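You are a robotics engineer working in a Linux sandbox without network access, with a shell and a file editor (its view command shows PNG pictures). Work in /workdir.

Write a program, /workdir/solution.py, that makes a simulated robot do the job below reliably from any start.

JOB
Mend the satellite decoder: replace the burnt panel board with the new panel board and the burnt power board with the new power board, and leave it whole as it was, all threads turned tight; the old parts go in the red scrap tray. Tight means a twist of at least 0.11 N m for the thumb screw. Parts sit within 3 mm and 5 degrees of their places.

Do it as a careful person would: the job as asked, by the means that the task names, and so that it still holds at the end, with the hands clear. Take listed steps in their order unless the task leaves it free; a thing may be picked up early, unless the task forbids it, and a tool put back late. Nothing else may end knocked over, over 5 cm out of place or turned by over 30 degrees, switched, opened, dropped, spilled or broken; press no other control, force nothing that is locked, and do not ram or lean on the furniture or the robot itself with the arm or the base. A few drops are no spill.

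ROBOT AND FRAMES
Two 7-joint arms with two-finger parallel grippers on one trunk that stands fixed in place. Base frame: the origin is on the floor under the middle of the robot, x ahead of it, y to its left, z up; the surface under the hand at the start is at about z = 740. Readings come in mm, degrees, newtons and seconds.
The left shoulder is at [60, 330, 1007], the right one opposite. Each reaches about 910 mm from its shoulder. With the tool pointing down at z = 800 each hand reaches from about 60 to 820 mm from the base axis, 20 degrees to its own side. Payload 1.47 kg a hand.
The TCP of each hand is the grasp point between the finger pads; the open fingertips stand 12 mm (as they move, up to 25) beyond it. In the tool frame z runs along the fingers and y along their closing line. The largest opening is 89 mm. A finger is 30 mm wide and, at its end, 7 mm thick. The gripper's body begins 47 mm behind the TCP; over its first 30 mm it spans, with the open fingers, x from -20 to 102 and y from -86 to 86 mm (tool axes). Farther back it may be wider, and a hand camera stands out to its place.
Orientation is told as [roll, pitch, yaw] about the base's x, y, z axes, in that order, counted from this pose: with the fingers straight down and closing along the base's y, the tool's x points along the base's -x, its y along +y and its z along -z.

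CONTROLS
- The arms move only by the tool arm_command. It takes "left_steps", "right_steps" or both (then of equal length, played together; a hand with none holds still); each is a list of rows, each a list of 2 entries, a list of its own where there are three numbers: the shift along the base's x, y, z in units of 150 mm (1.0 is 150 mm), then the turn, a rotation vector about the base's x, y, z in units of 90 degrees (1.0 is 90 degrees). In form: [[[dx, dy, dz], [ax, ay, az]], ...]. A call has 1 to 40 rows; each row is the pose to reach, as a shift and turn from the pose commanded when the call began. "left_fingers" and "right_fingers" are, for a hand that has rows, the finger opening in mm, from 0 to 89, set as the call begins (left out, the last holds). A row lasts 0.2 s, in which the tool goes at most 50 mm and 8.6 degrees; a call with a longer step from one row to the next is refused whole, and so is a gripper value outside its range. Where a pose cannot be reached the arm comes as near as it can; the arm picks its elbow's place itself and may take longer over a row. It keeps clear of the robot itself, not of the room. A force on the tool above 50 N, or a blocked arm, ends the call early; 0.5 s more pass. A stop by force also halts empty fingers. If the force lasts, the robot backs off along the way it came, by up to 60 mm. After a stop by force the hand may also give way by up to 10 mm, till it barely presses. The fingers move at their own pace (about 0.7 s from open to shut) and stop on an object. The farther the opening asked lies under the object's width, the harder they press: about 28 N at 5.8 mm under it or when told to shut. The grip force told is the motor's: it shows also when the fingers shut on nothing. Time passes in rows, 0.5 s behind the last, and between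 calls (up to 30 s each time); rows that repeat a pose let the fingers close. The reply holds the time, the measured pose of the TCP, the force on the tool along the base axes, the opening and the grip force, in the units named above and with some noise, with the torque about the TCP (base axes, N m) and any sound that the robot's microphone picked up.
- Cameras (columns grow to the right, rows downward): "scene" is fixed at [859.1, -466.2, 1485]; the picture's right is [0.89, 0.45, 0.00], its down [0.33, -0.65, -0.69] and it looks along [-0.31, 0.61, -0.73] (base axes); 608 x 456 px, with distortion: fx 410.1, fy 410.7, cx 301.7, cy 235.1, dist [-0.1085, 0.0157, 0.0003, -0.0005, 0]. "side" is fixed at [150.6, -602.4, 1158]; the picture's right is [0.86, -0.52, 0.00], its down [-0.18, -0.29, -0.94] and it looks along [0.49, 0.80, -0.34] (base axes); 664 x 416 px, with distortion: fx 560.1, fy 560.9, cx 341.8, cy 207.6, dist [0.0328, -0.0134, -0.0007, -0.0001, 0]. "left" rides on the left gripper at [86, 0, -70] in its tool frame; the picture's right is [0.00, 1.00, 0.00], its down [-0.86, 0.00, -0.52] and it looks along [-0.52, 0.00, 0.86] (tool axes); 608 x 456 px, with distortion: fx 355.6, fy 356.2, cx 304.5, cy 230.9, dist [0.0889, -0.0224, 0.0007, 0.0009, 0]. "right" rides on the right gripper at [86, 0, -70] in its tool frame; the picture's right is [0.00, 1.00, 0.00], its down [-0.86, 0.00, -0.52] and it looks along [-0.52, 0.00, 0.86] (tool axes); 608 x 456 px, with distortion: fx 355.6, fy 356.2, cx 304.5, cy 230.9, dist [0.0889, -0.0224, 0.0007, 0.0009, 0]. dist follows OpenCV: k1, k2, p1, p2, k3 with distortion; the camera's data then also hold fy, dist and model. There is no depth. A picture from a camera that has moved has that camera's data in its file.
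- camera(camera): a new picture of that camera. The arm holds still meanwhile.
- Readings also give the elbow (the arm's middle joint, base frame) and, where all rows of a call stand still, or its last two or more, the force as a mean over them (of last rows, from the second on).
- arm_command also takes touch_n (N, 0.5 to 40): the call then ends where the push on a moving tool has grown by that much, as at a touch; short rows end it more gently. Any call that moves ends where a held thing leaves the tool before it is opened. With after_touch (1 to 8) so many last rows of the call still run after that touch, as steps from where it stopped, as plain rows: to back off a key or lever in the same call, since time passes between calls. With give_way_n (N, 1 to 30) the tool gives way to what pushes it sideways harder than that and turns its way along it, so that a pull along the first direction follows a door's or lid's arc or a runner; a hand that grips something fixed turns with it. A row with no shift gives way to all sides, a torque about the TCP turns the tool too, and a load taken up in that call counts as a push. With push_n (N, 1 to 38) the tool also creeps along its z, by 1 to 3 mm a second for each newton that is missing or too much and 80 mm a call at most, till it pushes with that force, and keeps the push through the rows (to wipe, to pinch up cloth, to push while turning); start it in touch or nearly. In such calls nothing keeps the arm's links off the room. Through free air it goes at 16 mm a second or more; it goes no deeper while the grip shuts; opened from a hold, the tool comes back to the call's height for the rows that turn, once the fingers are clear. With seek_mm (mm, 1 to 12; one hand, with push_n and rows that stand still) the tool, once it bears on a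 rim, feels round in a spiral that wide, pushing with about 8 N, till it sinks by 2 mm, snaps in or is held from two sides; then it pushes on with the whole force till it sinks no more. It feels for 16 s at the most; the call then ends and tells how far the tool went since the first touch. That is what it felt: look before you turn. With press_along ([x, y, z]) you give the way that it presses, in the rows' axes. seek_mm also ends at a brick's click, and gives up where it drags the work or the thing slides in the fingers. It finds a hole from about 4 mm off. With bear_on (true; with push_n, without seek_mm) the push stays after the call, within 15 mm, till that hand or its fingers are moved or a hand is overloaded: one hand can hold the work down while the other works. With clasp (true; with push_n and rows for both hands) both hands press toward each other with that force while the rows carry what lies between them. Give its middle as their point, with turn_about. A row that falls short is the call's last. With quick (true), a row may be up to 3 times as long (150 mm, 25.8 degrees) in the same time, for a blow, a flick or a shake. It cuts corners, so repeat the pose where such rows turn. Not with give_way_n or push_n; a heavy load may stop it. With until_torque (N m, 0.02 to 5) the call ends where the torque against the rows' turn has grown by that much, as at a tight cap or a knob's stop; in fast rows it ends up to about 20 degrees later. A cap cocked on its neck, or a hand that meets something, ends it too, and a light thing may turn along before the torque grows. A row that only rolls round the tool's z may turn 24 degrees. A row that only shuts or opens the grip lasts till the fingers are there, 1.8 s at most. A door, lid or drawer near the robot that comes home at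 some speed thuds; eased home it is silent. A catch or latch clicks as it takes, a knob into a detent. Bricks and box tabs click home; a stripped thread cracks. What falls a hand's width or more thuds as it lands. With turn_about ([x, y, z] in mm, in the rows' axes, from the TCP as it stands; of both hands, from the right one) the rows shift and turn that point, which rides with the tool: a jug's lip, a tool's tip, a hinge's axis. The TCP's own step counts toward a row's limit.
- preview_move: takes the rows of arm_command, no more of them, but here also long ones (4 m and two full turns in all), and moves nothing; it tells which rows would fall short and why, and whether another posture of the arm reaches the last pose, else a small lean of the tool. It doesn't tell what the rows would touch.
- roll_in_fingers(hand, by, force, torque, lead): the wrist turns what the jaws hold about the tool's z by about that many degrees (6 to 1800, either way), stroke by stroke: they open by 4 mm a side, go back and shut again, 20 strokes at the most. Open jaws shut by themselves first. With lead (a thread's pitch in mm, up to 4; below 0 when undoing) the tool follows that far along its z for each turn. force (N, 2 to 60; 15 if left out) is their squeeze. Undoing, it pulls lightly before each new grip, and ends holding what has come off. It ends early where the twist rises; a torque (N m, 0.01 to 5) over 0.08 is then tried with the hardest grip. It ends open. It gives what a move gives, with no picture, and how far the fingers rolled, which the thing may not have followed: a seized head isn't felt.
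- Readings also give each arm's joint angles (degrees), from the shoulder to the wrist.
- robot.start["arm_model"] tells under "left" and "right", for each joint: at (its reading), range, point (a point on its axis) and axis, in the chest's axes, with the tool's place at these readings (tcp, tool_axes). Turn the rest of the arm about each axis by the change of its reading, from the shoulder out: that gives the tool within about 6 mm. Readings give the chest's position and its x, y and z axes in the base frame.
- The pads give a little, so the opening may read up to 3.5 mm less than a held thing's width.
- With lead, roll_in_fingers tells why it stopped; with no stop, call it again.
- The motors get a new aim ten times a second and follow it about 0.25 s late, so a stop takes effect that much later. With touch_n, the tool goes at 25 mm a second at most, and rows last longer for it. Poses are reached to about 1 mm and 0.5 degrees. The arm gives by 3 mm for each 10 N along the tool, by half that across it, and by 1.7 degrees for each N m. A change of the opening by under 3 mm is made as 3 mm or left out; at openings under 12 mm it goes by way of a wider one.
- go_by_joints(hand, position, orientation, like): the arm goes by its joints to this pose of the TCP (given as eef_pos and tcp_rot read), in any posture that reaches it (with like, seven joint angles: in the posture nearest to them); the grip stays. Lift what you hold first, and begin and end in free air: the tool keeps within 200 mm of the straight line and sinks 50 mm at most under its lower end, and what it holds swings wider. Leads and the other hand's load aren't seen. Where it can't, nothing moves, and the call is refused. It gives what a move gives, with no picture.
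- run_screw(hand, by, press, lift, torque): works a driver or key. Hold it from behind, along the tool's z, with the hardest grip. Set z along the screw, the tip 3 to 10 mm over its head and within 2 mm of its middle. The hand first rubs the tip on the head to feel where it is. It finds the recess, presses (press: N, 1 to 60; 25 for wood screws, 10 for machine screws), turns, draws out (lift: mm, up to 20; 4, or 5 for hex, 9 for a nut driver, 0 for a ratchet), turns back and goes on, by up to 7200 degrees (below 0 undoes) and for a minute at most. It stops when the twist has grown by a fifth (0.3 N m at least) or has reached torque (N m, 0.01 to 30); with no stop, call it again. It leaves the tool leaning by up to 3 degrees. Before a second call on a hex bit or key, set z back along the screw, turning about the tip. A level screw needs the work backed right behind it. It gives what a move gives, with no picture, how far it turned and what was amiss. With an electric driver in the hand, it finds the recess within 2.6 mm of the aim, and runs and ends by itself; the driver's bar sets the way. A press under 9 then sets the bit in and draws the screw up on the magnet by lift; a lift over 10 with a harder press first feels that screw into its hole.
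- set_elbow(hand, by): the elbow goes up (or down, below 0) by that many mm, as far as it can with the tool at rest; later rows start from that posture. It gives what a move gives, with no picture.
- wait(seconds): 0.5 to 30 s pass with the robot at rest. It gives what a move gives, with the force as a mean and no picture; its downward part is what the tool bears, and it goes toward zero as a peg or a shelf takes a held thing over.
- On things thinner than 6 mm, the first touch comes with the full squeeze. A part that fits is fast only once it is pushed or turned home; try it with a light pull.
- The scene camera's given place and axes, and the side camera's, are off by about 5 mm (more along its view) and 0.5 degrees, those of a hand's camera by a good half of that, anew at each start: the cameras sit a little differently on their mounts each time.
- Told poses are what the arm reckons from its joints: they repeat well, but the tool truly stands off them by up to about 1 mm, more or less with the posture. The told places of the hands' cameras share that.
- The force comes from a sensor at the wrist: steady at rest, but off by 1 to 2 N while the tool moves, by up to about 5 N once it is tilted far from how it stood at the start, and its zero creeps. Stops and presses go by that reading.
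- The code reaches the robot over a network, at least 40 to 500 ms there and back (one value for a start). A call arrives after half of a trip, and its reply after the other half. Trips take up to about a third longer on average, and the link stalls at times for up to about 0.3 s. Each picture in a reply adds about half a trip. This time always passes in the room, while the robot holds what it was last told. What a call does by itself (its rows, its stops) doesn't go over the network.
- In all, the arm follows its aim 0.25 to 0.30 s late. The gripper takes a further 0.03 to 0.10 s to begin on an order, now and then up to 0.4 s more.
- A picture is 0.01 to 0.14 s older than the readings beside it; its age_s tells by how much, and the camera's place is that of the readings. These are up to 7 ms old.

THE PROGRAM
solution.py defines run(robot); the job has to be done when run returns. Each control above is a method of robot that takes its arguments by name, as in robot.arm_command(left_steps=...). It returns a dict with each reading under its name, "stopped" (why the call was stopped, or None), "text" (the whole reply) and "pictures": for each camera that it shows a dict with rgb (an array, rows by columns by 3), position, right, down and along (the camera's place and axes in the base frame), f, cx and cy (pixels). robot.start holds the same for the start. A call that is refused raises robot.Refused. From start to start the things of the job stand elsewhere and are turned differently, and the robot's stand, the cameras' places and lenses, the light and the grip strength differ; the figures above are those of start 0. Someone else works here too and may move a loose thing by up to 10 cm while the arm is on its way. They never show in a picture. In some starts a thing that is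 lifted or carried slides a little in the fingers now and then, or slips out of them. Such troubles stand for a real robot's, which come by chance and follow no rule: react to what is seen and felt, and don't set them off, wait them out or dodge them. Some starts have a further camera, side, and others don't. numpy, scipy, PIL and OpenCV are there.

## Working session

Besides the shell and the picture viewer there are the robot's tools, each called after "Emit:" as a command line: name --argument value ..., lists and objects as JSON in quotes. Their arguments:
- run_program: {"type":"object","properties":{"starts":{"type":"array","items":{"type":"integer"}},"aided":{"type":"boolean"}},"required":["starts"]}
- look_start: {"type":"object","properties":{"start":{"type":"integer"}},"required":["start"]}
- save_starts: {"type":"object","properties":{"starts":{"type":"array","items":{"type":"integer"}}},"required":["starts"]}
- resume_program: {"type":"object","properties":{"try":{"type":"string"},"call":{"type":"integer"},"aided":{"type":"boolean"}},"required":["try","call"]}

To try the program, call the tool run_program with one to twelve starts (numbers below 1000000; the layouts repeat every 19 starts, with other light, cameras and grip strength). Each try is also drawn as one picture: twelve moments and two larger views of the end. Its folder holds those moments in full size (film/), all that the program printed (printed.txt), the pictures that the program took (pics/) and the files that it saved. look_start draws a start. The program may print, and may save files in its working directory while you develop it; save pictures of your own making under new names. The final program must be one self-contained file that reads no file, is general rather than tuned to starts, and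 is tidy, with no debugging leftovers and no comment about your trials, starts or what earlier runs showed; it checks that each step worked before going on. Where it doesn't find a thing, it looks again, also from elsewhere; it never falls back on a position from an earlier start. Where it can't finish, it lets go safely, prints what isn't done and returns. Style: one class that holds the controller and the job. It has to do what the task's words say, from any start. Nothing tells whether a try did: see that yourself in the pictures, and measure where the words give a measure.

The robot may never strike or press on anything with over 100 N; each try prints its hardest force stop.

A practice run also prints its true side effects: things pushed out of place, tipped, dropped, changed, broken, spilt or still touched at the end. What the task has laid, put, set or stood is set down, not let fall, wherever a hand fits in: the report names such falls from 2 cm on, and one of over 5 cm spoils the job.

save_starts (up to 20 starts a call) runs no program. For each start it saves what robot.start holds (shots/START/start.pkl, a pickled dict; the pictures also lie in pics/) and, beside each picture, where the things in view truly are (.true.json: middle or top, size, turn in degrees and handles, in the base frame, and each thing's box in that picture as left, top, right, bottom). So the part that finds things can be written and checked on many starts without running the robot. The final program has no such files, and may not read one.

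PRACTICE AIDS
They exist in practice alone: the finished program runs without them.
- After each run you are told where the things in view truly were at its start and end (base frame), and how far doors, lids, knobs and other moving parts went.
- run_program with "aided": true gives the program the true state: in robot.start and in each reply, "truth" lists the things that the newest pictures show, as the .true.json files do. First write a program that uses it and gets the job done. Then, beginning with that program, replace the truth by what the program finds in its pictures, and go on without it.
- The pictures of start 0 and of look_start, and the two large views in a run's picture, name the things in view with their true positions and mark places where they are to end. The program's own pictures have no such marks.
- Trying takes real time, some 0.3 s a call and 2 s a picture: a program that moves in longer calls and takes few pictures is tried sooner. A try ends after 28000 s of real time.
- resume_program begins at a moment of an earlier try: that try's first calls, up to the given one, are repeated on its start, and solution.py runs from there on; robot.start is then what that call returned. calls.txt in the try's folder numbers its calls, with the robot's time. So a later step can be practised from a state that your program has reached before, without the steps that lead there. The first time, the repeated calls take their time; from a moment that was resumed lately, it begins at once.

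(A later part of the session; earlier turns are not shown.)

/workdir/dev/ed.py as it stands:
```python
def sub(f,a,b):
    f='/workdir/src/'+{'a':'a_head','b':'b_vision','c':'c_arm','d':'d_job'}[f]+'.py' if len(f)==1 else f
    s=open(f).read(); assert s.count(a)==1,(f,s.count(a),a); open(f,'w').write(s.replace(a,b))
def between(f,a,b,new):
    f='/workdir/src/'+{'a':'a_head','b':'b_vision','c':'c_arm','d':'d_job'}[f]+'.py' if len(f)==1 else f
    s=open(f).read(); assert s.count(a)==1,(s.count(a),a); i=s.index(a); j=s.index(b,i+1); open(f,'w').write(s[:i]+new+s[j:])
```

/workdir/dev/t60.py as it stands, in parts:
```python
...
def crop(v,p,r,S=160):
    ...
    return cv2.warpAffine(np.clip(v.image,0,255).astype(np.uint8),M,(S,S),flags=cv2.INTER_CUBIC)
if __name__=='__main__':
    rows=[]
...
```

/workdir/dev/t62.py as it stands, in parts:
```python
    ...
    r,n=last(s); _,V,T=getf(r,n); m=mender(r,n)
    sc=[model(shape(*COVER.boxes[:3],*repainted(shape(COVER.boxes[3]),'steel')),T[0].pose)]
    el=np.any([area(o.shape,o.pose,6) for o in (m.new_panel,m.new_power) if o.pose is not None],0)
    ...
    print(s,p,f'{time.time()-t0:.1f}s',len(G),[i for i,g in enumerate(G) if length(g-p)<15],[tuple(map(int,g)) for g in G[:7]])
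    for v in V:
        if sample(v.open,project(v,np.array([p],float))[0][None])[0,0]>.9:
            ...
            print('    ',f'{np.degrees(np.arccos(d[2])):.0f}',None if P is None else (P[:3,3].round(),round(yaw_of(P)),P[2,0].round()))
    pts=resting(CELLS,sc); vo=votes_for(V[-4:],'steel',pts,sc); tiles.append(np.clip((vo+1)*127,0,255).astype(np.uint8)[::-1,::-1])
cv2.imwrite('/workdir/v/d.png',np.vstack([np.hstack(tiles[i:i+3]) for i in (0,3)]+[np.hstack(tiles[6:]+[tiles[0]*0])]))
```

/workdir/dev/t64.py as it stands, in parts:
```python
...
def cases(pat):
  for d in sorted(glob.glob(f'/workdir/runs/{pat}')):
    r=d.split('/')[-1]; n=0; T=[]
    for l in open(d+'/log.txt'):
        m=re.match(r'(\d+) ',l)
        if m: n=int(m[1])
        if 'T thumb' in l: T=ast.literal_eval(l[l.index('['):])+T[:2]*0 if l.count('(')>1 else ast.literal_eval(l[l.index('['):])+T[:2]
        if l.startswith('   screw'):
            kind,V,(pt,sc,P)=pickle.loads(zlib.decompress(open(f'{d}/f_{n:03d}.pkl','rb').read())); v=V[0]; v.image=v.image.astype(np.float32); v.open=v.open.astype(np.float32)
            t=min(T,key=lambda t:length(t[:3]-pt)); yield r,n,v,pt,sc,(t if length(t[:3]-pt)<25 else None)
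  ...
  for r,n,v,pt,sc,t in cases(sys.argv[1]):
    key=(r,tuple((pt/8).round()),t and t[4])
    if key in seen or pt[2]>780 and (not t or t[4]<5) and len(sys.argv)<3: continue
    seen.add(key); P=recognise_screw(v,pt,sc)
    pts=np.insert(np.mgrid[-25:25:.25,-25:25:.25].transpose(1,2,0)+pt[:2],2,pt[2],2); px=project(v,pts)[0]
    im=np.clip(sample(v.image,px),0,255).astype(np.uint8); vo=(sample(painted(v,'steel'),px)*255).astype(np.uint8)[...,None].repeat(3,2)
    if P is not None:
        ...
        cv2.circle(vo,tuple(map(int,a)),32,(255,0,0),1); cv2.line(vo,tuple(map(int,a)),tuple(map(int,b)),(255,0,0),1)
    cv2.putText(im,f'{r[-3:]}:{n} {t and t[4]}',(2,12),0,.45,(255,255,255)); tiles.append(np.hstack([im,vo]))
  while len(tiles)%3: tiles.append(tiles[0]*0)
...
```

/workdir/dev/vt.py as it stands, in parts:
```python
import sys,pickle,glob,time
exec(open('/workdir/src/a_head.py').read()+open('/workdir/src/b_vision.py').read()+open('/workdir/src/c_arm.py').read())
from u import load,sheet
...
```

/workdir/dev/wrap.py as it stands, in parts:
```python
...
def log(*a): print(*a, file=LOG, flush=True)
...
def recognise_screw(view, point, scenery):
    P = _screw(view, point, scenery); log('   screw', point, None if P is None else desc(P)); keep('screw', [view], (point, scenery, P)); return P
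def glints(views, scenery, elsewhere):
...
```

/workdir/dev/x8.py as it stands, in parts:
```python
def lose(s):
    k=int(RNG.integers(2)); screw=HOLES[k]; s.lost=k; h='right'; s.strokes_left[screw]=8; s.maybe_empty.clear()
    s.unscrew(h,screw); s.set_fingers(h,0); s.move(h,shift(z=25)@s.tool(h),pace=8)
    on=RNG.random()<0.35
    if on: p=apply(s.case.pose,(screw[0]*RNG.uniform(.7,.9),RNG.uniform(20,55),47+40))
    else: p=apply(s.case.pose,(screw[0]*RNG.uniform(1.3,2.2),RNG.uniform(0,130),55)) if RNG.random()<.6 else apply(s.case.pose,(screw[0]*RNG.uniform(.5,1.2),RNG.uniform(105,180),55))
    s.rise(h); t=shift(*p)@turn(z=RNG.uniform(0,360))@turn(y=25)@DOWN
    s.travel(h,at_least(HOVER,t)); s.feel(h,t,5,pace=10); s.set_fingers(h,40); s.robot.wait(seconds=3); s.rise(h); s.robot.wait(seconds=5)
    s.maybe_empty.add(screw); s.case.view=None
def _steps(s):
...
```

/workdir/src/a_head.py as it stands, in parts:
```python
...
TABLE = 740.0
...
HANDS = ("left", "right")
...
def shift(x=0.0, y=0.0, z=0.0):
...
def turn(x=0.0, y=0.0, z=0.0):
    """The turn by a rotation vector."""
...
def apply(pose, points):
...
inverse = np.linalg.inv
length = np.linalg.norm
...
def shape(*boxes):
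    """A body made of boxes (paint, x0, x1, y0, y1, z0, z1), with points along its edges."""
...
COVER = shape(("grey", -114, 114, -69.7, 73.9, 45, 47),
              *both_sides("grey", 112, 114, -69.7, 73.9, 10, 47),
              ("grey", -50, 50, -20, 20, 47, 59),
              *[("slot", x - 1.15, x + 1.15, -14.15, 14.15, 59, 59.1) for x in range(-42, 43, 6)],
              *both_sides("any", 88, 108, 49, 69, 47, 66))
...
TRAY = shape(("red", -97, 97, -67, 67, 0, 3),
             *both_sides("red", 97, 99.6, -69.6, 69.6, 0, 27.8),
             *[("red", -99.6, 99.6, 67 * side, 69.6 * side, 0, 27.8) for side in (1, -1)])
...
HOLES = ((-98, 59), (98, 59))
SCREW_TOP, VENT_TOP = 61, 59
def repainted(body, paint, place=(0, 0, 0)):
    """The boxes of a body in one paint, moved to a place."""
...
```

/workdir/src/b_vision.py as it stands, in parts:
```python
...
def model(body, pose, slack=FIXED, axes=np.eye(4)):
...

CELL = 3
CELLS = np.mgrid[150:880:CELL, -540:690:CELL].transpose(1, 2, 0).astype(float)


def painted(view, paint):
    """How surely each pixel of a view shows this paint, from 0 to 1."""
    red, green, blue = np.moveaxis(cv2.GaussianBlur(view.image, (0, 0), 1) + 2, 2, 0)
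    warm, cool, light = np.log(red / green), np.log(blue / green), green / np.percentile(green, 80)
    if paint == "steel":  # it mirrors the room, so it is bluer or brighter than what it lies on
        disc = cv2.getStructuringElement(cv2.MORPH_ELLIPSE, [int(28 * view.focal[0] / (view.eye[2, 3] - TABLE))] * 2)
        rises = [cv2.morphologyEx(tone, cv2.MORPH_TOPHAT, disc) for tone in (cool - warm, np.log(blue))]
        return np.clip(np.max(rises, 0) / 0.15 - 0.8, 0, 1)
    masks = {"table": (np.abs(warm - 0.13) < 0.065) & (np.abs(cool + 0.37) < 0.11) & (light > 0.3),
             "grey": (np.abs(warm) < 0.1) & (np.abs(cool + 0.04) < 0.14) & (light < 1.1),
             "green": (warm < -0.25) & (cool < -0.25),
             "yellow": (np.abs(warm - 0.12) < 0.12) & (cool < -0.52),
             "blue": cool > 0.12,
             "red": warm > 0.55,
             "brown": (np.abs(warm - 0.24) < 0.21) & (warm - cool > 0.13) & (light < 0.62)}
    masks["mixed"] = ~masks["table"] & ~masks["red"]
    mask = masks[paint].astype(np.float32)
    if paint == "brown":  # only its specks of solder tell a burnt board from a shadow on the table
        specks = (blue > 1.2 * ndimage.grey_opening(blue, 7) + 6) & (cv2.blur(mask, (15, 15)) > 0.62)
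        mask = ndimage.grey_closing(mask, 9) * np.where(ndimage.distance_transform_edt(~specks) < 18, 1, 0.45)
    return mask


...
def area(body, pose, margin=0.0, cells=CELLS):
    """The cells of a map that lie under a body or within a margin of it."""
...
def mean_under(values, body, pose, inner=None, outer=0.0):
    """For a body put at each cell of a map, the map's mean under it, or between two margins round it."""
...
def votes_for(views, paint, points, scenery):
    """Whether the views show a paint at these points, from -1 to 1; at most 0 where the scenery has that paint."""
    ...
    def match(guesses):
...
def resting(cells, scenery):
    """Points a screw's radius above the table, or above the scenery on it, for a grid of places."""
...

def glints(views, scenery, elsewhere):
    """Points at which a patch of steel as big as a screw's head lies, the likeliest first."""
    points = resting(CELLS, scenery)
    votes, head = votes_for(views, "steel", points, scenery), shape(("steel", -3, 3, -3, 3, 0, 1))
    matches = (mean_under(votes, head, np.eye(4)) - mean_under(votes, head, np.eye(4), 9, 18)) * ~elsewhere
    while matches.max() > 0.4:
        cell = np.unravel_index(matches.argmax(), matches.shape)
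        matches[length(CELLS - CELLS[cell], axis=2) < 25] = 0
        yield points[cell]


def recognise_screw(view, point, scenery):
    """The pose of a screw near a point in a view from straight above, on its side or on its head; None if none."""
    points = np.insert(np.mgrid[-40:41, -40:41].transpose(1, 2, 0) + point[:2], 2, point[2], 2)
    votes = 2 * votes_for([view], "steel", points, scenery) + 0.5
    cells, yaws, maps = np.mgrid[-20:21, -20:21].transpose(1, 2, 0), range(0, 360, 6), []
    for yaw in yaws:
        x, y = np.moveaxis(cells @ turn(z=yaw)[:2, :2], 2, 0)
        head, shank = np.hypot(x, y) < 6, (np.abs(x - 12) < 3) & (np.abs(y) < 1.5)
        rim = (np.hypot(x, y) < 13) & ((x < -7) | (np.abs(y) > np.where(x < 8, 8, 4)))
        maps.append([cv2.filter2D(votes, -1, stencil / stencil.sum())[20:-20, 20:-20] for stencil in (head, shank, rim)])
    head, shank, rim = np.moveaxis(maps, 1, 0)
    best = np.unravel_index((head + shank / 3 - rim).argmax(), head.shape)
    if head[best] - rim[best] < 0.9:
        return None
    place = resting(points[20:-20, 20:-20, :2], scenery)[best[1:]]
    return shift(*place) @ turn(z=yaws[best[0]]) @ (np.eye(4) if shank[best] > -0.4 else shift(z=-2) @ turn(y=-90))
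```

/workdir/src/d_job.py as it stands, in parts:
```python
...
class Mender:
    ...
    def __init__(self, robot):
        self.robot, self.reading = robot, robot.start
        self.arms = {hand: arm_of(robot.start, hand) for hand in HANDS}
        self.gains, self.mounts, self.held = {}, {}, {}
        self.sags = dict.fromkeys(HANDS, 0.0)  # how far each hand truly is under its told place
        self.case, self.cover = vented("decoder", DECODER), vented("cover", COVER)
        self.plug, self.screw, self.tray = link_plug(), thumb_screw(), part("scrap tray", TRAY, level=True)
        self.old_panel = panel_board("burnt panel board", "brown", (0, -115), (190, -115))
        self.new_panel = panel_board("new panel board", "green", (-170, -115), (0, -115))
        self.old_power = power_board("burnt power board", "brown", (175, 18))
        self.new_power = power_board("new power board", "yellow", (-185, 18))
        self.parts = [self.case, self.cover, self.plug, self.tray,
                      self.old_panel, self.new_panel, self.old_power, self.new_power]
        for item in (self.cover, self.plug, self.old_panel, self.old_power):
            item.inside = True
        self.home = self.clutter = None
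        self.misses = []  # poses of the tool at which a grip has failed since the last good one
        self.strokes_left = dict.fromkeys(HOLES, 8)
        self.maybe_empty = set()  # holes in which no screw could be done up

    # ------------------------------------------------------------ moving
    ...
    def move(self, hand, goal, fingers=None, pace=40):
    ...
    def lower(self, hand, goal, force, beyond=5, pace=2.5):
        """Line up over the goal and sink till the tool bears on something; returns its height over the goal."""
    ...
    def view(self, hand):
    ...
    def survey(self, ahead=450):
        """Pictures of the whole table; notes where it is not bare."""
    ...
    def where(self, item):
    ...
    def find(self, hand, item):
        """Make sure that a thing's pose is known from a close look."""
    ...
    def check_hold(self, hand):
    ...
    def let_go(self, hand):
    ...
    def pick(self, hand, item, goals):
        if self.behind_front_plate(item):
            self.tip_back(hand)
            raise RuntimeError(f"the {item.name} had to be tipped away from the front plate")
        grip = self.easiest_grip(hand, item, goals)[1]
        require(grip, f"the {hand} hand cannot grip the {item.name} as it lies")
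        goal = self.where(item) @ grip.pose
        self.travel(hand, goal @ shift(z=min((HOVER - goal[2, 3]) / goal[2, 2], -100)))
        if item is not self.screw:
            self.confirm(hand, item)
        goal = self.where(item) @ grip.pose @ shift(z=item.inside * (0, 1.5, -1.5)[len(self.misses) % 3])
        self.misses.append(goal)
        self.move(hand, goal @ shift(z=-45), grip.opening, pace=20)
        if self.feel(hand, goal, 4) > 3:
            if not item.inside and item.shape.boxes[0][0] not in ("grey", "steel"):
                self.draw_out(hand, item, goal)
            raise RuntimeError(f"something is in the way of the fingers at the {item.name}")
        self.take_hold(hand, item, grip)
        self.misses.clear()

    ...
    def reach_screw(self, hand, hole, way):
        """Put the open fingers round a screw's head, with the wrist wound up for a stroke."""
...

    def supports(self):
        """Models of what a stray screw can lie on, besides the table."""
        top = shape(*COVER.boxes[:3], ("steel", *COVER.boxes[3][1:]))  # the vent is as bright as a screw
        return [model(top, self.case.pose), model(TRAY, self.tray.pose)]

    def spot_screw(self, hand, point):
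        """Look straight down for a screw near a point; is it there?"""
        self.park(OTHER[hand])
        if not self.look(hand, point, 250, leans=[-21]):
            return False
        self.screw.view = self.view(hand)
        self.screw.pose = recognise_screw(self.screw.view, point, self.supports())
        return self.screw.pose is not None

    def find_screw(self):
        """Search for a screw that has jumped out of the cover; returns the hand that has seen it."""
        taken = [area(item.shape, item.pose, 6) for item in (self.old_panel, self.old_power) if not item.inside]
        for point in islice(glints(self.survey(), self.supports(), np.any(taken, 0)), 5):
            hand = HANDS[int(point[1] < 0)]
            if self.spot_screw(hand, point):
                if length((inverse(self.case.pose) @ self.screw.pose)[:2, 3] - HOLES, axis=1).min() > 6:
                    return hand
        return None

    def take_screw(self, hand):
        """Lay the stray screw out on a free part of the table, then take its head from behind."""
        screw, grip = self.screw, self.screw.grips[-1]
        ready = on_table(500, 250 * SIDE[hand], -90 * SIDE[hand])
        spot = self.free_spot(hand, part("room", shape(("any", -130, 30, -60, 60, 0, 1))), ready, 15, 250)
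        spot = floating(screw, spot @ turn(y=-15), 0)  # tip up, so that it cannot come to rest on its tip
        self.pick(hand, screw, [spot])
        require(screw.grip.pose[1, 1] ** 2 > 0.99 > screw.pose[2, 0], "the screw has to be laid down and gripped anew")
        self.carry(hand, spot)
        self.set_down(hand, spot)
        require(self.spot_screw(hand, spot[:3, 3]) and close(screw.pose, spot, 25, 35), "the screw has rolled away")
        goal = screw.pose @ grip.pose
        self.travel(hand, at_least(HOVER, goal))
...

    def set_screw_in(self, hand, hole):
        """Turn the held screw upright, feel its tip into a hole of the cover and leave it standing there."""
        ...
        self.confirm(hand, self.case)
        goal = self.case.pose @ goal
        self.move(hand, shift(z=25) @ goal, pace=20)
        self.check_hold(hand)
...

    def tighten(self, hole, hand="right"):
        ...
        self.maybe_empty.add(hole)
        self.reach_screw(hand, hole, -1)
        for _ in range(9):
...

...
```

View /workdir/v/e.png

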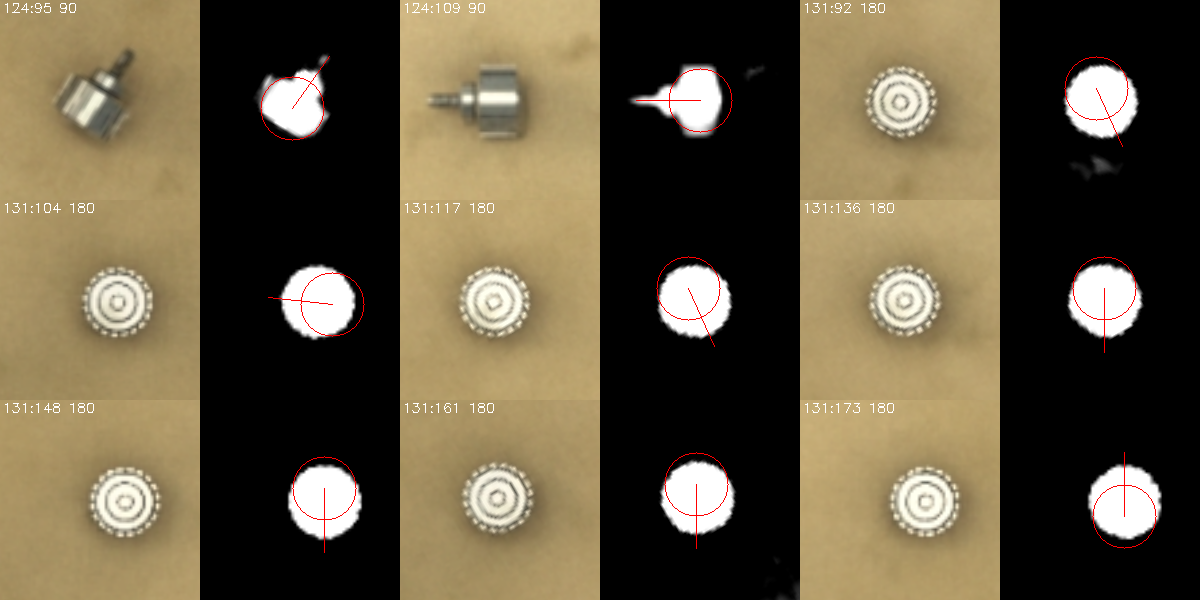

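```bash
cd /workdir && cat > /tmp/e.py <<'EOF'
from ed import *
between('b','''    if paint == "steel":''','''    masks = {"table":''','''    if paint in ("white", "steel"):  # small things that are brighter than what they lie on; steel may be bluer instead
        disc = cv2.getStructuringElement(cv2.MORPH_ELLIPSE, [int(28 * view.focal[0] / (view.eye[2, 3] - TABLE))] * 2)
        brighter, bluer = (cv2.morphologyEx(tone, cv2.MORPH_TOPHAT, disc) for tone in (np.log(blue), cool - warm))
        return np.clip(np.maximum(brighter, bluer * (paint == "steel")) / 0.15 - 0.8, 0, 1)
''')
s=open('/workdir/src/b_vision.py').read(); s=s[:s.index('def glints(')]+'''def glints(views, scenery, elsewhere):
    """Points at which a patch of steel as big as a screw's head lies, the likeliest first."""
    points, head = resting(CELLS, scenery), shape(("steel", -3, 3, -3, 3, 0, 1))
    votes = np.where(points[..., 2] > TABLE + 40, *[votes_for(views, paint, points, scenery) for paint in SHINY])
    matches = (mean_under(votes, head, np.eye(4)) - mean_under(votes, head, np.eye(4), 9, 18)) * ~elsewhere
    while matches.max() > 0.4:
        cell = np.unravel_index(matches.argmax(), matches.shape)
        matches[length(CELLS - CELLS[cell], axis=2) < 25] = 0
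        yield points[cell]


def recognise_screw(view, point, scenery):
    """The pose of a screw near a point in a view from straight above, lying or standing; None if there is none."""
    cells = np.mgrid[-45:46, -45:46].transpose(1, 2, 0)
    points = np.insert(cells + point[:2], 2, point[2], 2)
    votes = 2 * votes_for([view], SHINY[int(point[2] < TABLE + 40)], points, scenery) + 0.5
    outlines = [(shift(z=-2) @ turn(y=-90), length(cells, axis=2) < 8.7)]
    for yaw, tip in product(range(0, 360, 5), (16, 12)):
        x, y = np.moveaxis(cells @ turn(z=yaw)[:2, :2], 2, 0)
        outlines.append((turn(z=yaw), np.abs(y) < np.interp(x, (-6.5, -5.5, 5.5, 7, 9, tip), (0, 8.5, 8.5, 4, 2, 1.6), 0, 0)))
    best, found = 0.9, None
    for pose, inside in outlines:
        rim = ndimage.binary_dilation(inside, iterations=4) & ~inside
        matches = cv2.filter2D(votes, -1, (inside / inside.sum() - rim / rim.sum())[25:-25, 25:-25])[20:-20, 20:-20]
        if matches.max() > best:
            place = np.unravel_index(matches.argmax(), matches.shape) + point[:2] - 25
            best, found = matches.max(), shift(*resting(place[None, None], scenery)[0, 0]) @ pose
    recognise_screw.best = best
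    return found
'''
s=s.replace('''CELL = 3
''','''CELL = 3
SHINY = ("white", "steel")  # the paint that a screw shows on the cover, and elsewhere
''')
open('/workdir/src/b_vision.py','w').write(s)
sub('d','''("steel", *COVER.boxes[3][1:]))''','''("white", *COVER.boxes[3][1:]))''')
between('d','''    def find_screw(self''','''    def take_screw''','''    def in_a_hole(self):
        screw = inverse(self.case.pose) @ self.screw.pose
        return screw[2, 0] > 0.5 and length(screw[:2, 3] - HOLES, axis=1).min() < 6

    def find_screw(self):
        """Search for a screw that has jumped out of the cover; returns the hand that has seen it."""
        taken = [area(item.shape, item.pose, 6) for item in (self.old_panel, self.old_power) if not item.inside]
        for point in islice(glints(self.survey(), self.supports(), np.any(taken, 0)), 5):
            hand = HANDS[int(point[1] < 0)]
            if self.spot_screw(hand, point) and not self.in_a_hole():
                return hand
        return None

''')
between('d','''        goal = self.case.pose @ goal
        self.move(hand, shift(z=25)''','''        self.reach_screw(hand, hole, -1)''','''        heights = []
        for aside in [(0, -8), *sorted(product(np.linspace(-3, 3, 5), repeat=2), key=length)]:
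            self.move(hand, self.case.pose @ shift(*aside, 8) @ goal, pace=15)
            heights.append(self.lower(hand, self.case.pose @ shift(*aside) @ goal, 2.5, pace=1))
            self.check_hold(hand)
            if heights[-1] < heights[0] - 1.3:
                return self.let_go(hand)
        raise RuntimeError("the screw does not go into its hole")

    def tighten(self, hole, hand="right"):
        self.find(hand, self.case)
        if not (self.spot_screw(hand, apply(self.case.pose, (*hole, SCREW_TOP))) and self.in_a_hole()):
            finder = self.find_screw()
            if finder:
                self.take_screw(finder)
                self.set_screw_in(finder, hole)
''')
sub('d','''        self.maybe_empty = set()  # holes in which no screw could be done up
''','')
sub('/workdir/dev/x8.py','; s.maybe_empty.clear()','')
sub('/workdir/dev/x8.py','s.maybe_empty.add(screw); ','')
sub('/workdir/dev/t64.py',"{t and t[4]}'","{t and t[4]} {recognise_screw.best:.2f}'")
sub('/workdir/dev/t64.py',"seen.add(key); P","seen.add(key); sc[0].shape=shape(*COVER.boxes[:3], ('white', *COVER.boxes[3][1:])); P")
EOF
PYTHONPATH=$PYTHONPATH:/workdir/dev python /tmp/e.py && python build.py final && cd dev && python t64.py '067_*' all
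```

```text
(no output)
```

View /workdir/v/e.png

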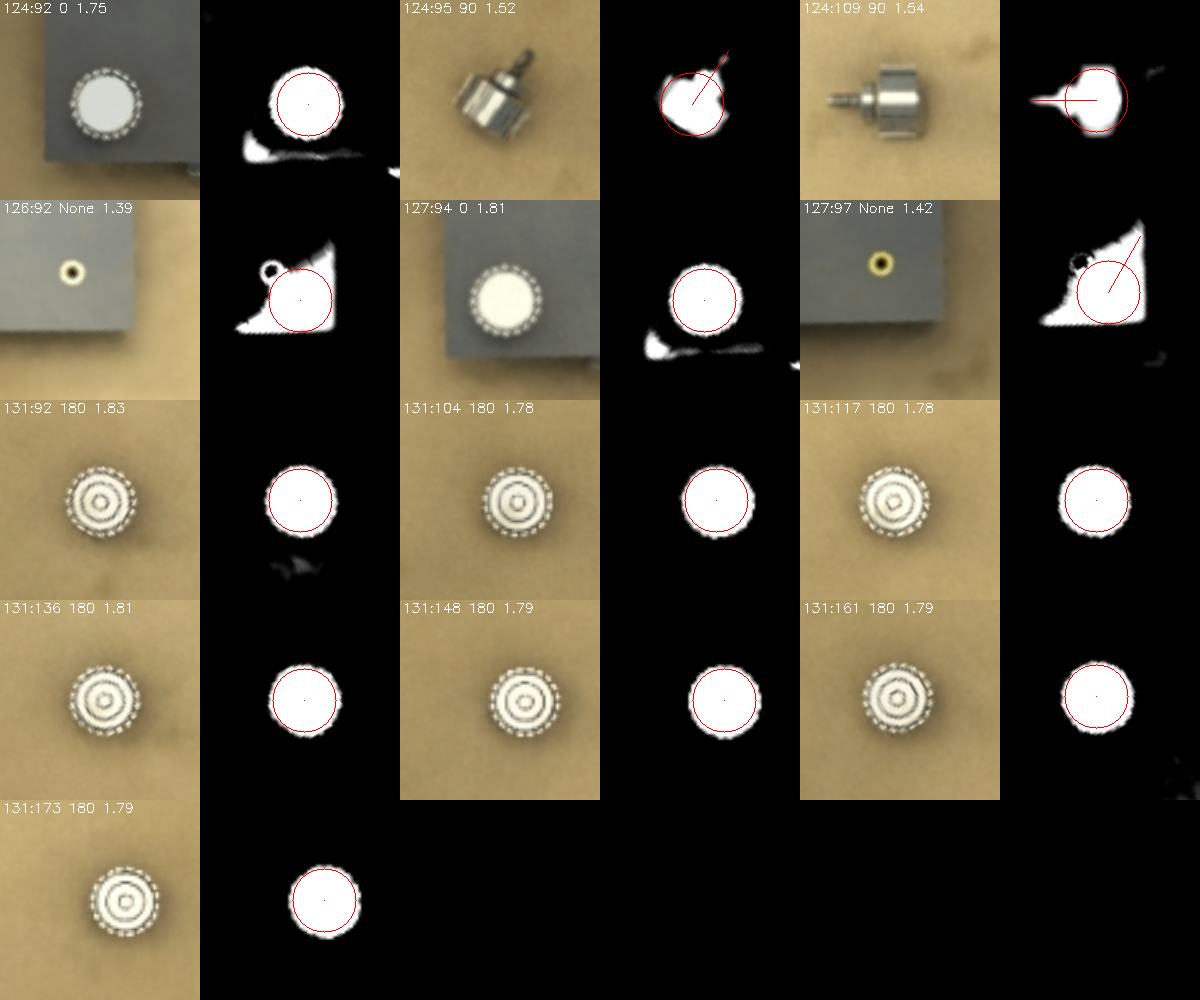

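```bash
cd /workdir && cat > /tmp/e.py <<'EOF'
from ed import *
between('b','''    if paint in ("white", "steel"):''','''    masks = {"table":''','''    if paint in SHINY:  # small things that are brighter than what they lie on; steel may be bluer instead
        scale = view.focal[0] / (view.eye[2, 3] - TABLE)
        small, large = (cv2.getStructuringElement(cv2.MORPH_ELLIPSE, [int(size * scale) | 1] * 2) for size in (9, 30))
        brighter, bluer = (tone - cv2.morphologyEx(cv2.morphologyEx(tone, cv2.MORPH_CLOSE, small), cv2.MORPH_OPEN, large)
                           for tone in (np.log(blue), cool - warm))
        return np.clip(np.maximum(brighter, bluer * (paint == "steel")) / 0.15 - 0.5, 0, 1)
''')
sub('/workdir/dev/t64.py',"painted(v,'steel')","painted(v,SHINY[int(pt[2]<780)])")
sub('/workdir/dev/t64.py',"('white', *COVER.boxes[3][1:])","COVER.boxes[3]")
sub('/workdir/dev/t64.py',"key=(r,tuple((pt/8).round()),t and t[4])","key=(r,tuple((pt/8).round()),t and t[4]) if not t or t[4]<175 else (r,180)")
sub('/workdir/dev/t62.py',"shape(*COVER.boxes[:3],*repainted(shape(COVER.boxes[3]),'steel'))","shape(*COVER.boxes[:4])")
between('/workdir/dev/t62.py',"    for v in V:","    pts=resting","")
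between('d','''    def supports(self''','''    def spot_screw''','''    def supports(self):
        """Models of what a stray screw can lie on, besides the table."""
        return [model(shape(*COVER.boxes[:4]), self.case.pose), model(TRAY, self.tray.pose)]

''')
EOF
PYTHONPATH=$PYTHONPATH:/workdir/dev python /tmp/e.py && python build.py final && cd dev && python t62.py && python t64.py '067_*' all
```

```text
124 (598, 20, 751) 0.9s 22 [1] [(510, -120, 795), (597, 21, 748), (633, -285, 748), (825, -42, 748), (633, -243, 748), (183, 474, 748), (762, -348, 748)]
125 (560, -87, 751) 0.8s 37 [0] [(561, -87, 748), (510, 114, 795), (522, 303, 748), (765, -297, 748), (711, -534, 748), (795, -99, 748), (348, -501, 748)]
126 (575, 184, 748) 0.8s 30 [1] [(510, -81, 795), (576, 183, 748), (822, 243, 748), (345, -501, 748), (765, -297, 748), (213, 489, 748), (861, -51, 748)]
127 (614, 51, 748) 0.8s 40 [1] [(510, -81, 795), (618, 51, 748), (657, -537, 748), (816, 138, 748), (768, -72, 748), (732, 261, 748), (297, -501, 748)]
128 (461, 180, 748) 0.8s 35 [0] [(462, 177, 748), (510, -120, 795), (795, 132, 748), (735, 261, 748), (852, 96, 748), (726, -78, 748), (189, 471, 748)]
129 (482, 214, 753) 0.8s 28 [0] [(483, 216, 748), (510, -117, 795), (771, 171, 748), (762, -63, 748), (837, 147, 748), (801, 363, 748), (762, 273, 748)]
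130 (595, 79, 748) 0.8s 28 [0] [(597, 75, 748), (513, -117, 795), (753, -66, 748), (771, 270, 748), (714, -177, 748), (831, 141, 748), (807, 357, 748)]
131 (512, -204, 748) 0.8s 24 [0] [(513, -210, 748), (510, 78, 794), (813, -228, 748), (684, -291, 748), (825, -84, 748), (684, -318, 748), (279, 111, 748)]
```

View /workdir/v/e.png

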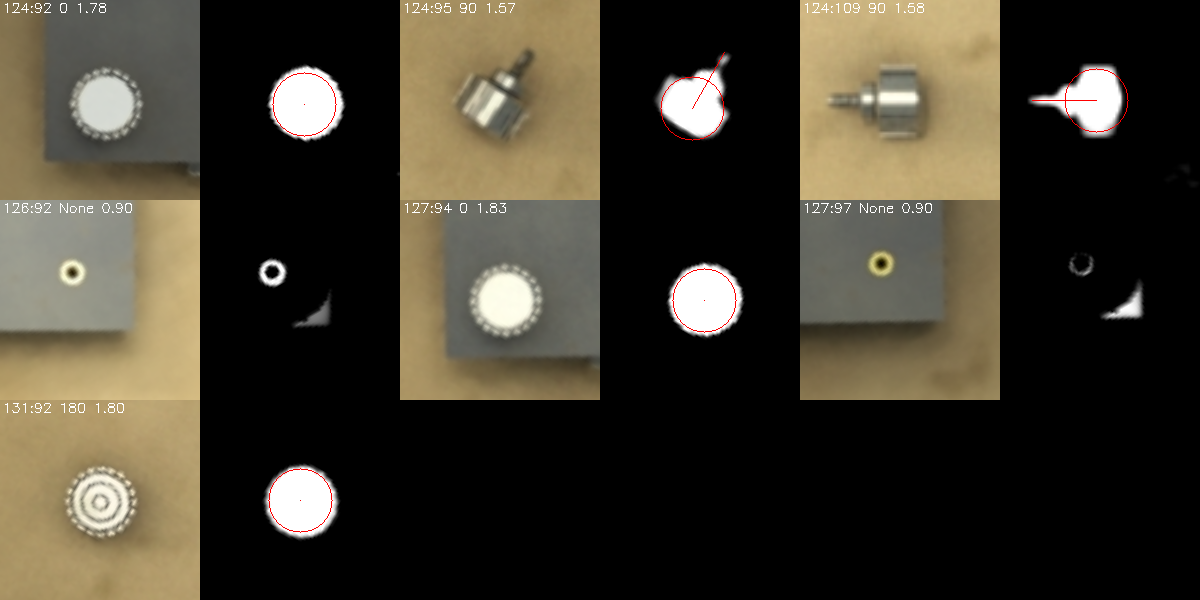

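```bash
cd /workdir && sed -i "s/log('   screw', point, None if P is None else desc(P))/log('   screw', point, round(recognise_screw.best, 2), None if P is None else (P[:3,3], round(yaw_of(P)), round(P[2,0])))/" dev/wrap.py && python build.py dev extra=dev/x8.py troubles=7 last=3 seed=1
```

```text
(no output)
```

Emit:
run_program --starts '[124,125,126,127,128,129,130,133]' --aided true

```text
start 124: the program ran to its end; ended at 976 s after 389 calls; force stops 0; side effects: none; picture: runs/068_start124/film.png
truly, at the start (base frame, mm): decoder base middle [604.0, 33.0, 763.0], turned -49.0 degrees; new power board middle [450.0, 481.0, 752.0], turned 42.0 degrees; new panel board middle [419.0, 274.0, 744.0], turned 156.0 degrees; vented cover middle [604.0, 33.0, 774.0], turned -49.0 degrees; thumb screw middle [583.0, 144.0, 789.0], turned -49.0 degrees; thumb screw middle [711.0, -4.0, 789.0], turned -49.0 degrees; red scrap tray top [700.0, -260.0, 744.0], turned -90.0 degrees; scrap tray middle [700.0, -260.0, 754.0], turned -90.0 degrees
truly, at the end (base frame, mm): decoder base middle [451.0, -23.0, 763.0], turned -92.0 degrees; new power board middle [450.0, 481.0, 752.0], turned 42.0 degrees; new panel board middle [419.0, 274.0, 744.0], turned 156.0 degrees; vented cover middle [451.0, -23.0, 774.0], turned -92.0 degrees; thumb screw middle [511.0, 74.0, 789.0], turned -91.0 degrees; thumb screw middle [506.0, -122.0, 789.0], turned -162.0 degrees; red scrap tray top [700.0, -260.0, 744.0], turned -90.0 degrees; scrap tray middle [700.0, -260.0, 754.0], turned -90.0 degrees
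The decoder is mended.
clock 976.2 calls 389

start 125: the program ran to its end; ended at 834 s after 413 calls; force stops 0; side effects: sat screw1 is still touched; picture: runs/068_start125/film.png
truly, at the start (base frame, mm): decoder base middle [567.0, 87.0, 763.0], turned -63.0 degrees; new power board middle [471.0, 303.0, 752.0], turned 156.0 degrees; new panel board middle [627.0, 281.0, 744.0], turned 9.0 degrees; vented cover middle [567.0, 87.0, 774.0], turned -63.0 degrees; thumb screw middle [574.0, 200.0, 789.0], turned -63.0 degrees; thumb screw middle [662.0, 26.0, 789.0], turned -63.0 degrees; red scrap tray top [700.0, -210.0, 744.0], turned -90.0 degrees; scrap tray middle [700.0, -210.0, 754.0], turned -90.0 degrees
truly, at the end (base frame, mm): decoder base middle [454.0, 14.0, 763.0], turned -89.0 degrees; new power board middle [474.0, 304.0, 752.0], turned 156.0 degrees; new panel board middle [627.0, 281.0, 744.0], turned 9.0 degrees; vented cover middle [455.0, 14.0, 774.0], turned -89.0 degrees; thumb screw middle [511.0, 113.0, 789.0], turned -89.0 degrees; thumb screw middle [513.0, -51.0, 794.0], turned -81.0 degrees; red scrap tray top [700.0, -210.0, 744.0], turned -90.0 degrees; scrap tray middle [700.0, -210.0, 754.0], turned -90.0 degrees; decoder leaflet middle [892.0, 104.0, 873.0], turned -91.0 degrees
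stopped
clock 833.6 calls 413

start 126: the program ran to its end; ended at 486 s after 283 calls; force stops 0; side effects: sat power is still touched; picture: runs/068_start126/film.png
truly, at the start (base frame, mm): decoder base middle [656.0, 67.0, 763.0], turned -81.0 degrees; new power board middle [724.0, 311.0, 752.0], turned -109.0 degrees; new panel board middle [630.0, 520.0, 744.0], turned 80.0 degrees; vented cover middle [657.0, 67.0, 774.0], turned -81.0 degrees; thumb screw middle [698.0, 173.0, 789.0], turned -81.0 degrees; thumb screw middle [728.0, -21.0, 789.0], turned -81.0 degrees; red scrap tray top [700.0, -210.0, 744.0], turned -90.0 degrees; scrap tray middle [700.0, -210.0, 754.0], turned -90.0 degrees
truly, at the end (base frame, mm): decoder base middle [452.0, 19.0, 763.0], turned -89.0 degrees; new power board middle [726.0, 311.0, 752.0], turned -108.0 degrees; new panel board middle [630.0, 520.0, 744.0], turned 80.0 degrees; vented cover middle [452.0, 19.0, 774.0], turned -89.0 degrees; thumb screw middle [508.0, 118.0, 789.0], turned -89.0 degrees; thumb screw middle [466.0, -67.0, 794.0], turned 20.0 degrees; red scrap tray top [700.0, -210.0, 744.0], turned -90.0 degrees; decoder leaflet middle [901.0, 33.0, 873.0], turned -94.0 degrees; control board middle [440.0, -595.0, 756.0], turned -90.0 degrees
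stopped
clock 486.2 calls 283

start 127: the program ran to its end; ended at 991 s after 397 calls; force stops 0; side effects: none; picture: runs/068_start127/film.png
truly, at the start (base frame, mm): decoder base middle [563.0, 54.0, 763.0], turned -135.0 degrees; new power board middle [641.0, 292.0, 752.0], turned -7.0 degrees; new panel board middle [591.0, 509.0, 744.0], turned -121.0 degrees; vented cover middle [563.0, 54.0, 774.0], turned -135.0 degrees; thumb screw middle [673.0, 84.0, 789.0], turned -135.0 degrees; thumb screw middle [535.0, -56.0, 789.0], turned -135.0 degrees; red scrap tray top [650.0, -210.0, 744.0], turned -90.0 degrees; scrap tray middle [650.0, -210.0, 754.0], turned -90.0 degrees
truly, at the end (base frame, mm): decoder base middle [451.0, 17.0, 763.0], turned -91.0 degrees; new power board middle [641.0, 292.0, 752.0], turned -7.0 degrees; new panel board middle [591.0, 509.0, 744.0], turned -121.0 degrees; vented cover middle [451.0, 17.0, 774.0], turned -91.0 degrees; thumb screw middle [510.0, 115.0, 789.0], turned 112.0 degrees; thumb screw middle [507.0, -81.0, 789.0], turned 56.0 degrees; red scrap tray top [650.0, -210.0, 744.0], turned -90.0 degrees; decoder leaflet middle [839.0, 141.0, 873.0], turned -84.0 degrees; scrap tray middle [650.0, -210.0, 754.0], turned -90.0 degrees
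The decoder is mended.
clock 991.0 calls 397

start 128: the program ran to its end; ended at 1270 s after 540 calls; force stops 0; side effects: none; picture: runs/068_start128/film.png
truly, at the start (base frame, mm): decoder base middle [575.0, 34.0, 763.0], turned -76.0 degrees; new power board middle [506.0, 463.0, 752.0], turned 149.0 degrees; new panel board middle [366.0, 250.0, 744.0], turned 64.0 degrees; vented cover middle [576.0, 34.0, 774.0], turned -76.0 degrees; thumb screw middle [607.0, 143.0, 789.0], turned -76.0 degrees; thumb screw middle [655.0, -47.0, 789.0], turned -76.0 degrees; red scrap tray top [650.0, -260.0, 744.0], turned -90.0 degrees; scrap tray middle [650.0, -260.0, 754.0], turned -90.0 degrees
truly, at the end (base frame, mm): decoder base middle [454.0, -21.0, 763.0], turned -89.0 degrees; new power board middle [506.0, 463.0, 752.0], turned 149.0 degrees; new panel board middle [366.0, 250.0, 744.0], turned 64.0 degrees; vented cover middle [454.0, -21.0, 774.0], turned -89.0 degrees; thumb screw middle [510.0, 78.0, 789.0], turned -66.0 degrees; thumb screw middle [513.0, -118.0, 789.0], turned 160.0 degrees; red scrap tray top [650.0, -260.0, 744.0], turned -90.0 degrees; scrap tray middle [650.0, -260.0, 754.0], turned -90.0 degrees; decoder leaflet middle [825.0, 127.0, 873.0], turned -89.0 degrees
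The decoder is mended.
clock 1269.9 calls 540

start 129: the program ran to its end; ended at 836 s after 412 calls; force stops 0; side effects: sat power is still touched; picture: runs/068_start129/film.png
truly, at the start (base frame, mm): decoder base middle [588.0, 8.0, 763.0], turned -85.0 degrees; new power board middle [644.0, 185.0, 752.0], turned 11.0 degrees; new panel board middle [493.0, 323.0, 748.0], turned -170.0 degrees; vented cover middle [589.0, 9.0, 774.0], turned -85.0 degrees; thumb screw middle [638.0, 111.0, 789.0], turned -85.0 degrees; thumb screw middle [654.0, -85.0, 789.0], turned -85.0 degrees; red scrap tray top [650.0, -260.0, 744.0], turned -90.0 degrees; scrap tray middle [650.0, -260.0, 754.0], turned -90.0 degrees
truly, at the end (base frame, mm): decoder base middle [453.0, -19.0, 763.0], turned -90.0 degrees; new power board middle [650.0, 183.0, 752.0], turned 11.0 degrees; new panel board middle [493.0, 323.0, 748.0], turned -170.0 degrees; vented cover middle [453.0, -19.0, 774.0], turned -90.0 degrees; thumb screw middle [510.0, 79.0, 789.0], turned -6.0 degrees; thumb screw middle [478.0, -92.0, 794.0], turned 17.0 degrees; red scrap tray top [650.0, -260.0, 744.0], turned -90.0 degrees; decoder leaflet middle [855.0, 141.0, 873.0], turned -91.0 degrees; scrap tray middle [650.0, -260.0, 754.0], turned -90.0 degrees; control board middle [390.0, -645.0, 756.0], turned -90.0 degrees
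stopped
clock 835.5 calls 412

start 130: the program ran to its end; ended at 919 s after 397 calls; force stops 0; side effects: sat panel is still touched; picture: runs/068_start130/film.png
truly, at the start (base frame, mm): decoder base middle [627.0, 30.0, 763.0], turned -75.0 degrees; new power board middle [650.0, 356.0, 752.0], turned 173.0 degrees; new panel board middle [604.0, 240.0, 744.0], turned 137.0 degrees; vented cover middle [628.0, 30.0, 774.0], turned -75.0 degrees; thumb screw middle [657.0, 139.0, 789.0], turned -75.0 degrees; thumb screw middle [709.0, -50.0, 789.0], turned -75.0 degrees; red scrap tray top [650.0, -260.0, 744.0], turned -90.0 degrees; scrap tray middle [650.0, -260.0, 754.0], turned -90.0 degrees
truly, at the end (base frame, mm): decoder base middle [453.0, -19.0, 763.0], turned -90.0 degrees; new power board middle [650.0, 356.0, 752.0], turned 173.0 degrees; new panel board middle [598.0, 245.0, 750.0], turned 138.0 degrees; vented cover middle [453.0, -19.0, 774.0], turned -90.0 degrees; thumb screw middle [486.0, 62.0, 794.0], turned -143.0 degrees; thumb screw middle [511.0, -117.0, 789.0], turned -90.0 degrees; red scrap tray top [650.0, -260.0, 744.0], turned -90.0 degrees; decoder leaflet middle [855.0, 135.0, 873.0], turned -93.0 degrees; scrap tray middle [650.0, -260.0, 754.0], turned -90.0 degrees; control board middle [390.0, -645.0, 756.0], turned -90.0 degrees
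stopped
clock 918.7 calls 397

start 133: the program ran to its end; ended at 570 s after 319 calls; force stops 0; side effects: sat power is still touched; picture: runs/068_start133/film.png
truly, at the start (base frame, mm): decoder base middle [670.0, 196.0, 763.0], turned -86.0 degrees; new power board middle [433.0, 212.0, 752.0], turned 124.0 degrees; new panel board middle [549.0, 444.0, 744.0], turned 152.0 degrees; vented cover middle [670.0, 196.0, 774.0], turned -86.0 degrees; thumb screw middle [721.0, 297.0, 789.0], turned -86.0 degrees; thumb screw middle [733.0, 101.0, 789.0], turned -86.0 degrees; red scrap tray top [653.0, -124.0, 744.0], turned -168.0 degrees; scrap tray middle [653.0, -124.0, 754.0], turned -168.0 degrees; decoder leaflet middle [901.0, 85.0, 873.0], turned -83.0 degrees
truly, at the end (base frame, mm): decoder base middle [429.0, -23.0, 763.0], turned -90.0 degrees; new power board middle [436.0, 212.0, 752.0], turned 124.0 degrees; new panel board middle [549.0, 444.0, 744.0], turned 152.0 degrees; vented cover middle [429.0, -23.0, 774.0], turned -90.0 degrees; thumb screw middle [486.0, 75.0, 789.0], turned -90.0 degrees; thumb screw middle [460.0, -104.0, 794.0], turned 178.0 degrees; red scrap tray top [653.0, -124.0, 744.0], turned -168.0 degrees; scrap tray middle [653.0, -124.0, 754.0], turned -168.0 degrees
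stopped
clock 569.9 calls 319
```

```bash
cd /workdir && for s in 124 125 126 127 128 129 130 133; do echo -n "$s: "; dev/sl 068_start$s | grep -E '!!!|===== lose|set_screw_in>lower' | sed -E "s/.*set_screw_in>lower.*/i/; s/===== lose/\n   L/; s/!!!!! ([0-9]+) [A-Za-z]*\(.(the )?/\1 /; s/hand has no proper hold of the thumb screw/NOHOLD/; s/screw has to be laid down and gripped anew/ANEW/; s/something is in the way of the fingers at the/WAY/; s/'\)//" | tr '\n' ' ' | cut -c1-500; echo; done; python build.py final; cd dev; cat > t65.py <<'EOF'
from t60 import *
def load(r,n):
    kind,V,x=pickle.loads(zlib.decompress(open(f'/workdir/runs/{r}/f_{n:03d}.pkl','rb').read()))
    for v in V: v.image=v.image.astype(np.float32); v.open=v.open.astype(np.float32)
    return kind,V,x
import re,ast
def gcases(pat):
  for d in sorted(glob.glob(f'/workdir/runs/{pat}')):
    r=d.split('/')[-1]; n=0; T=[]; seen=set()
    for l in open(d+'/log.txt'):
        m=re.match(r'(\d+) ',l)
        if m: n=int(m[1])
        if 'T thumb' in l:
            t=[t for t in ast.literal_eval(l[l.index('['):]) if t[4]>20]
            if t: T=t
        if l.startswith('   glints') and T and T[0][:2] not in seen:
            seen.add(T[0][:2]); _,V,(sc,el)=load(r,n); yield r,n,V,sc,el,T
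if __name__=='__main__':
  rows=[]
  for r,n,V,sc,el,T in gcases(sys.argv[1]):
    G=list(glints(V,sc,el)); k=[i for i,g in enumerate(G) if min(length(g-t[:3]) for t in T)<15]; print(r,n,T,k,len(G))
    if (not k or k[0]>1) and len(rows)<7:
        t=[]
        for v in V:
            t.append(crop(v,T[0][:3],40,150)); w=SimpleNamespace(**vars(v)); w.image=(painted(v,SHINY[T[0][2]<780])*255)[...,None].repeat(3,2); t.append(crop(w,T[0][:3],40,150))
        rows.append(np.hstack(t[:8]))
  if rows: cv2.imwrite('/workdir/v/f.png',np.vstack(rows)[...,::-1])
EOF
python t65.py '068_*'
```

```text
124: 100 ANEW 138 screw has rolled away i i     L 203 i i     L 296 i i 

125: 100 ANEW i i     L 173 226 right NOHOLD 257 WAY thumb screw 289 WAY thumb screw 321 WAY thumb screw 353 WAY thumb screw 385 WAY thumb screw 413 ANEW 

126: 101 WAY thumb screw 127 WAY thumb screw 153 WAY thumb screw 179 WAY thumb screw 205 WAY thumb screw 231 WAY thumb screw 257 WAY thumb screw 283 WAY thumb screw 

127: 101 ANEW 139 screw has rolled away i i     L 207 i i i i     L 306 i i 

128: 103 right NOHOLD 135 screw has rolled away i i i i     L 204 258 left NOHOLD 284 WAY thumb screw 311 WAY thumb screw 339 ANEW i i     L 410 464 right NOHOLD i i i i 

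129: i i     L 146 202 WAY thumb screw 232 WAY thumb screw 262 WAY thumb screw 292 WAY thumb screw 322 WAY thumb screw 352 WAY thumb screw 382 WAY thumb screw 412 WAY thumb screw 

130: 100 left NOHOLD i i     L 170 225 WAY thumb screw 254 WAY thumb screw 283 WAY thumb screw 312 WAY thumb screw 340 left NOHOLD 368 WAY thumb screw 397 WAY thumb screw 

133: 105 WAY thumb screw 135 WAY thumb screw 167 WAY thumb screw 197 WAY thumb screw 229 WAY thumb screw 259 WAY thumb screw 289 WAY thumb screw 319 WAY thumb screw 

068_start124 94 [(513.0, -183.0, 751.0, -24.0, 180)] [0] 27
068_start124 121 [(434.0, -258.0, 748.0, 29.0, 90)] [1] 27
068_start124 154 [(519.0, -242.0, 748.0, 179.0, 90)] [0] 28
068_start124 247 [(589.0, -116.0, 748.0, -84.0, 90)] [0] 30
068_start124 340 [(484.0, -216.0, 748.0, -128.0, 90)] [0] 26
068_start125 94 [(536.0, -121.0, 751.0, -16.0, 180)] [0] 43
068_start125 121 [(438.0, -257.0, 748.0, 30.0, 90)] [1] 41
068_start125 217 [(510.0, -61.0, 794.0, 92.0, 90)] [1] 40
068_start125 244 [(513.0, -51.0, 794.0, -87.0, 90)] [1] 45
068_start126 94 [(466.0, -67.0, 794.0, 20.0, 90)] [4] 32
068_start127 95 [(519.0, -219.0, 751.0, 148.0, 180)] [0] 45
068_start127 122 [(442.0, -252.0, 748.0, 29.0, 90)] [1] 41
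068_start127 155 [(504.0, -288.0, 748.0, -180.0, 90)] [1] 41
068_start127 251 [(525.0, -126.0, 748.0, -22.0, 90)] [0] 44
068_start127 350 [(612.0, 93.0, 748.0, -134.0, 90)] [0] 48
068_start128 94 [(477.0, -105.0, 794.0, -37.0, 90)] [1] 39
068_start128 121 [(476.0, -103.0, 794.0, -66.0, 90)] [0] 35
068_start128 151 [(499.0, -250.0, 748.0, 85.0, 90)] [0] 36
068_start128 249 [(706.0, 0.0, 748.0, 128.0, 90)] [1] 40
068_start128 276 [(705.0, 1.0, 748.0, 118.0, 90)] [1] 39
068_start128 360 [(432.0, 222.0, 748.0, 115.0, 90)] [0] 41
068_start128 455 [(477.0, -102.0, 794.0, -155.0, 90)] [1] 41
068_start128 482 [(472.0, -101.0, 794.0, -146.0, 90)] [1] 39
068_start129 94 [(498.0, 158.0, 748.0, 4.0, 90)] [0] 36
068_start129 191 [(478.0, -92.0, 794.0, 17.0, 90)] [1] 36
068_start130 94 [(546.0, 75.0, 748.0, 98.0, 90)] [0] 34
068_start130 118 [(561.0, 143.0, 748.0, 156.0, 90)] [0] 35
068_start130 215 [(482.0, 63.0, 794.0, -154.0, 90)] [1] 36
068_start130 358 [(486.0, 62.0, 794.0, -143.0, 90)] [1] 35
068_start133 94 [(460.0, -104.0, 794.0, 178.0, 90)] [1] 31
```

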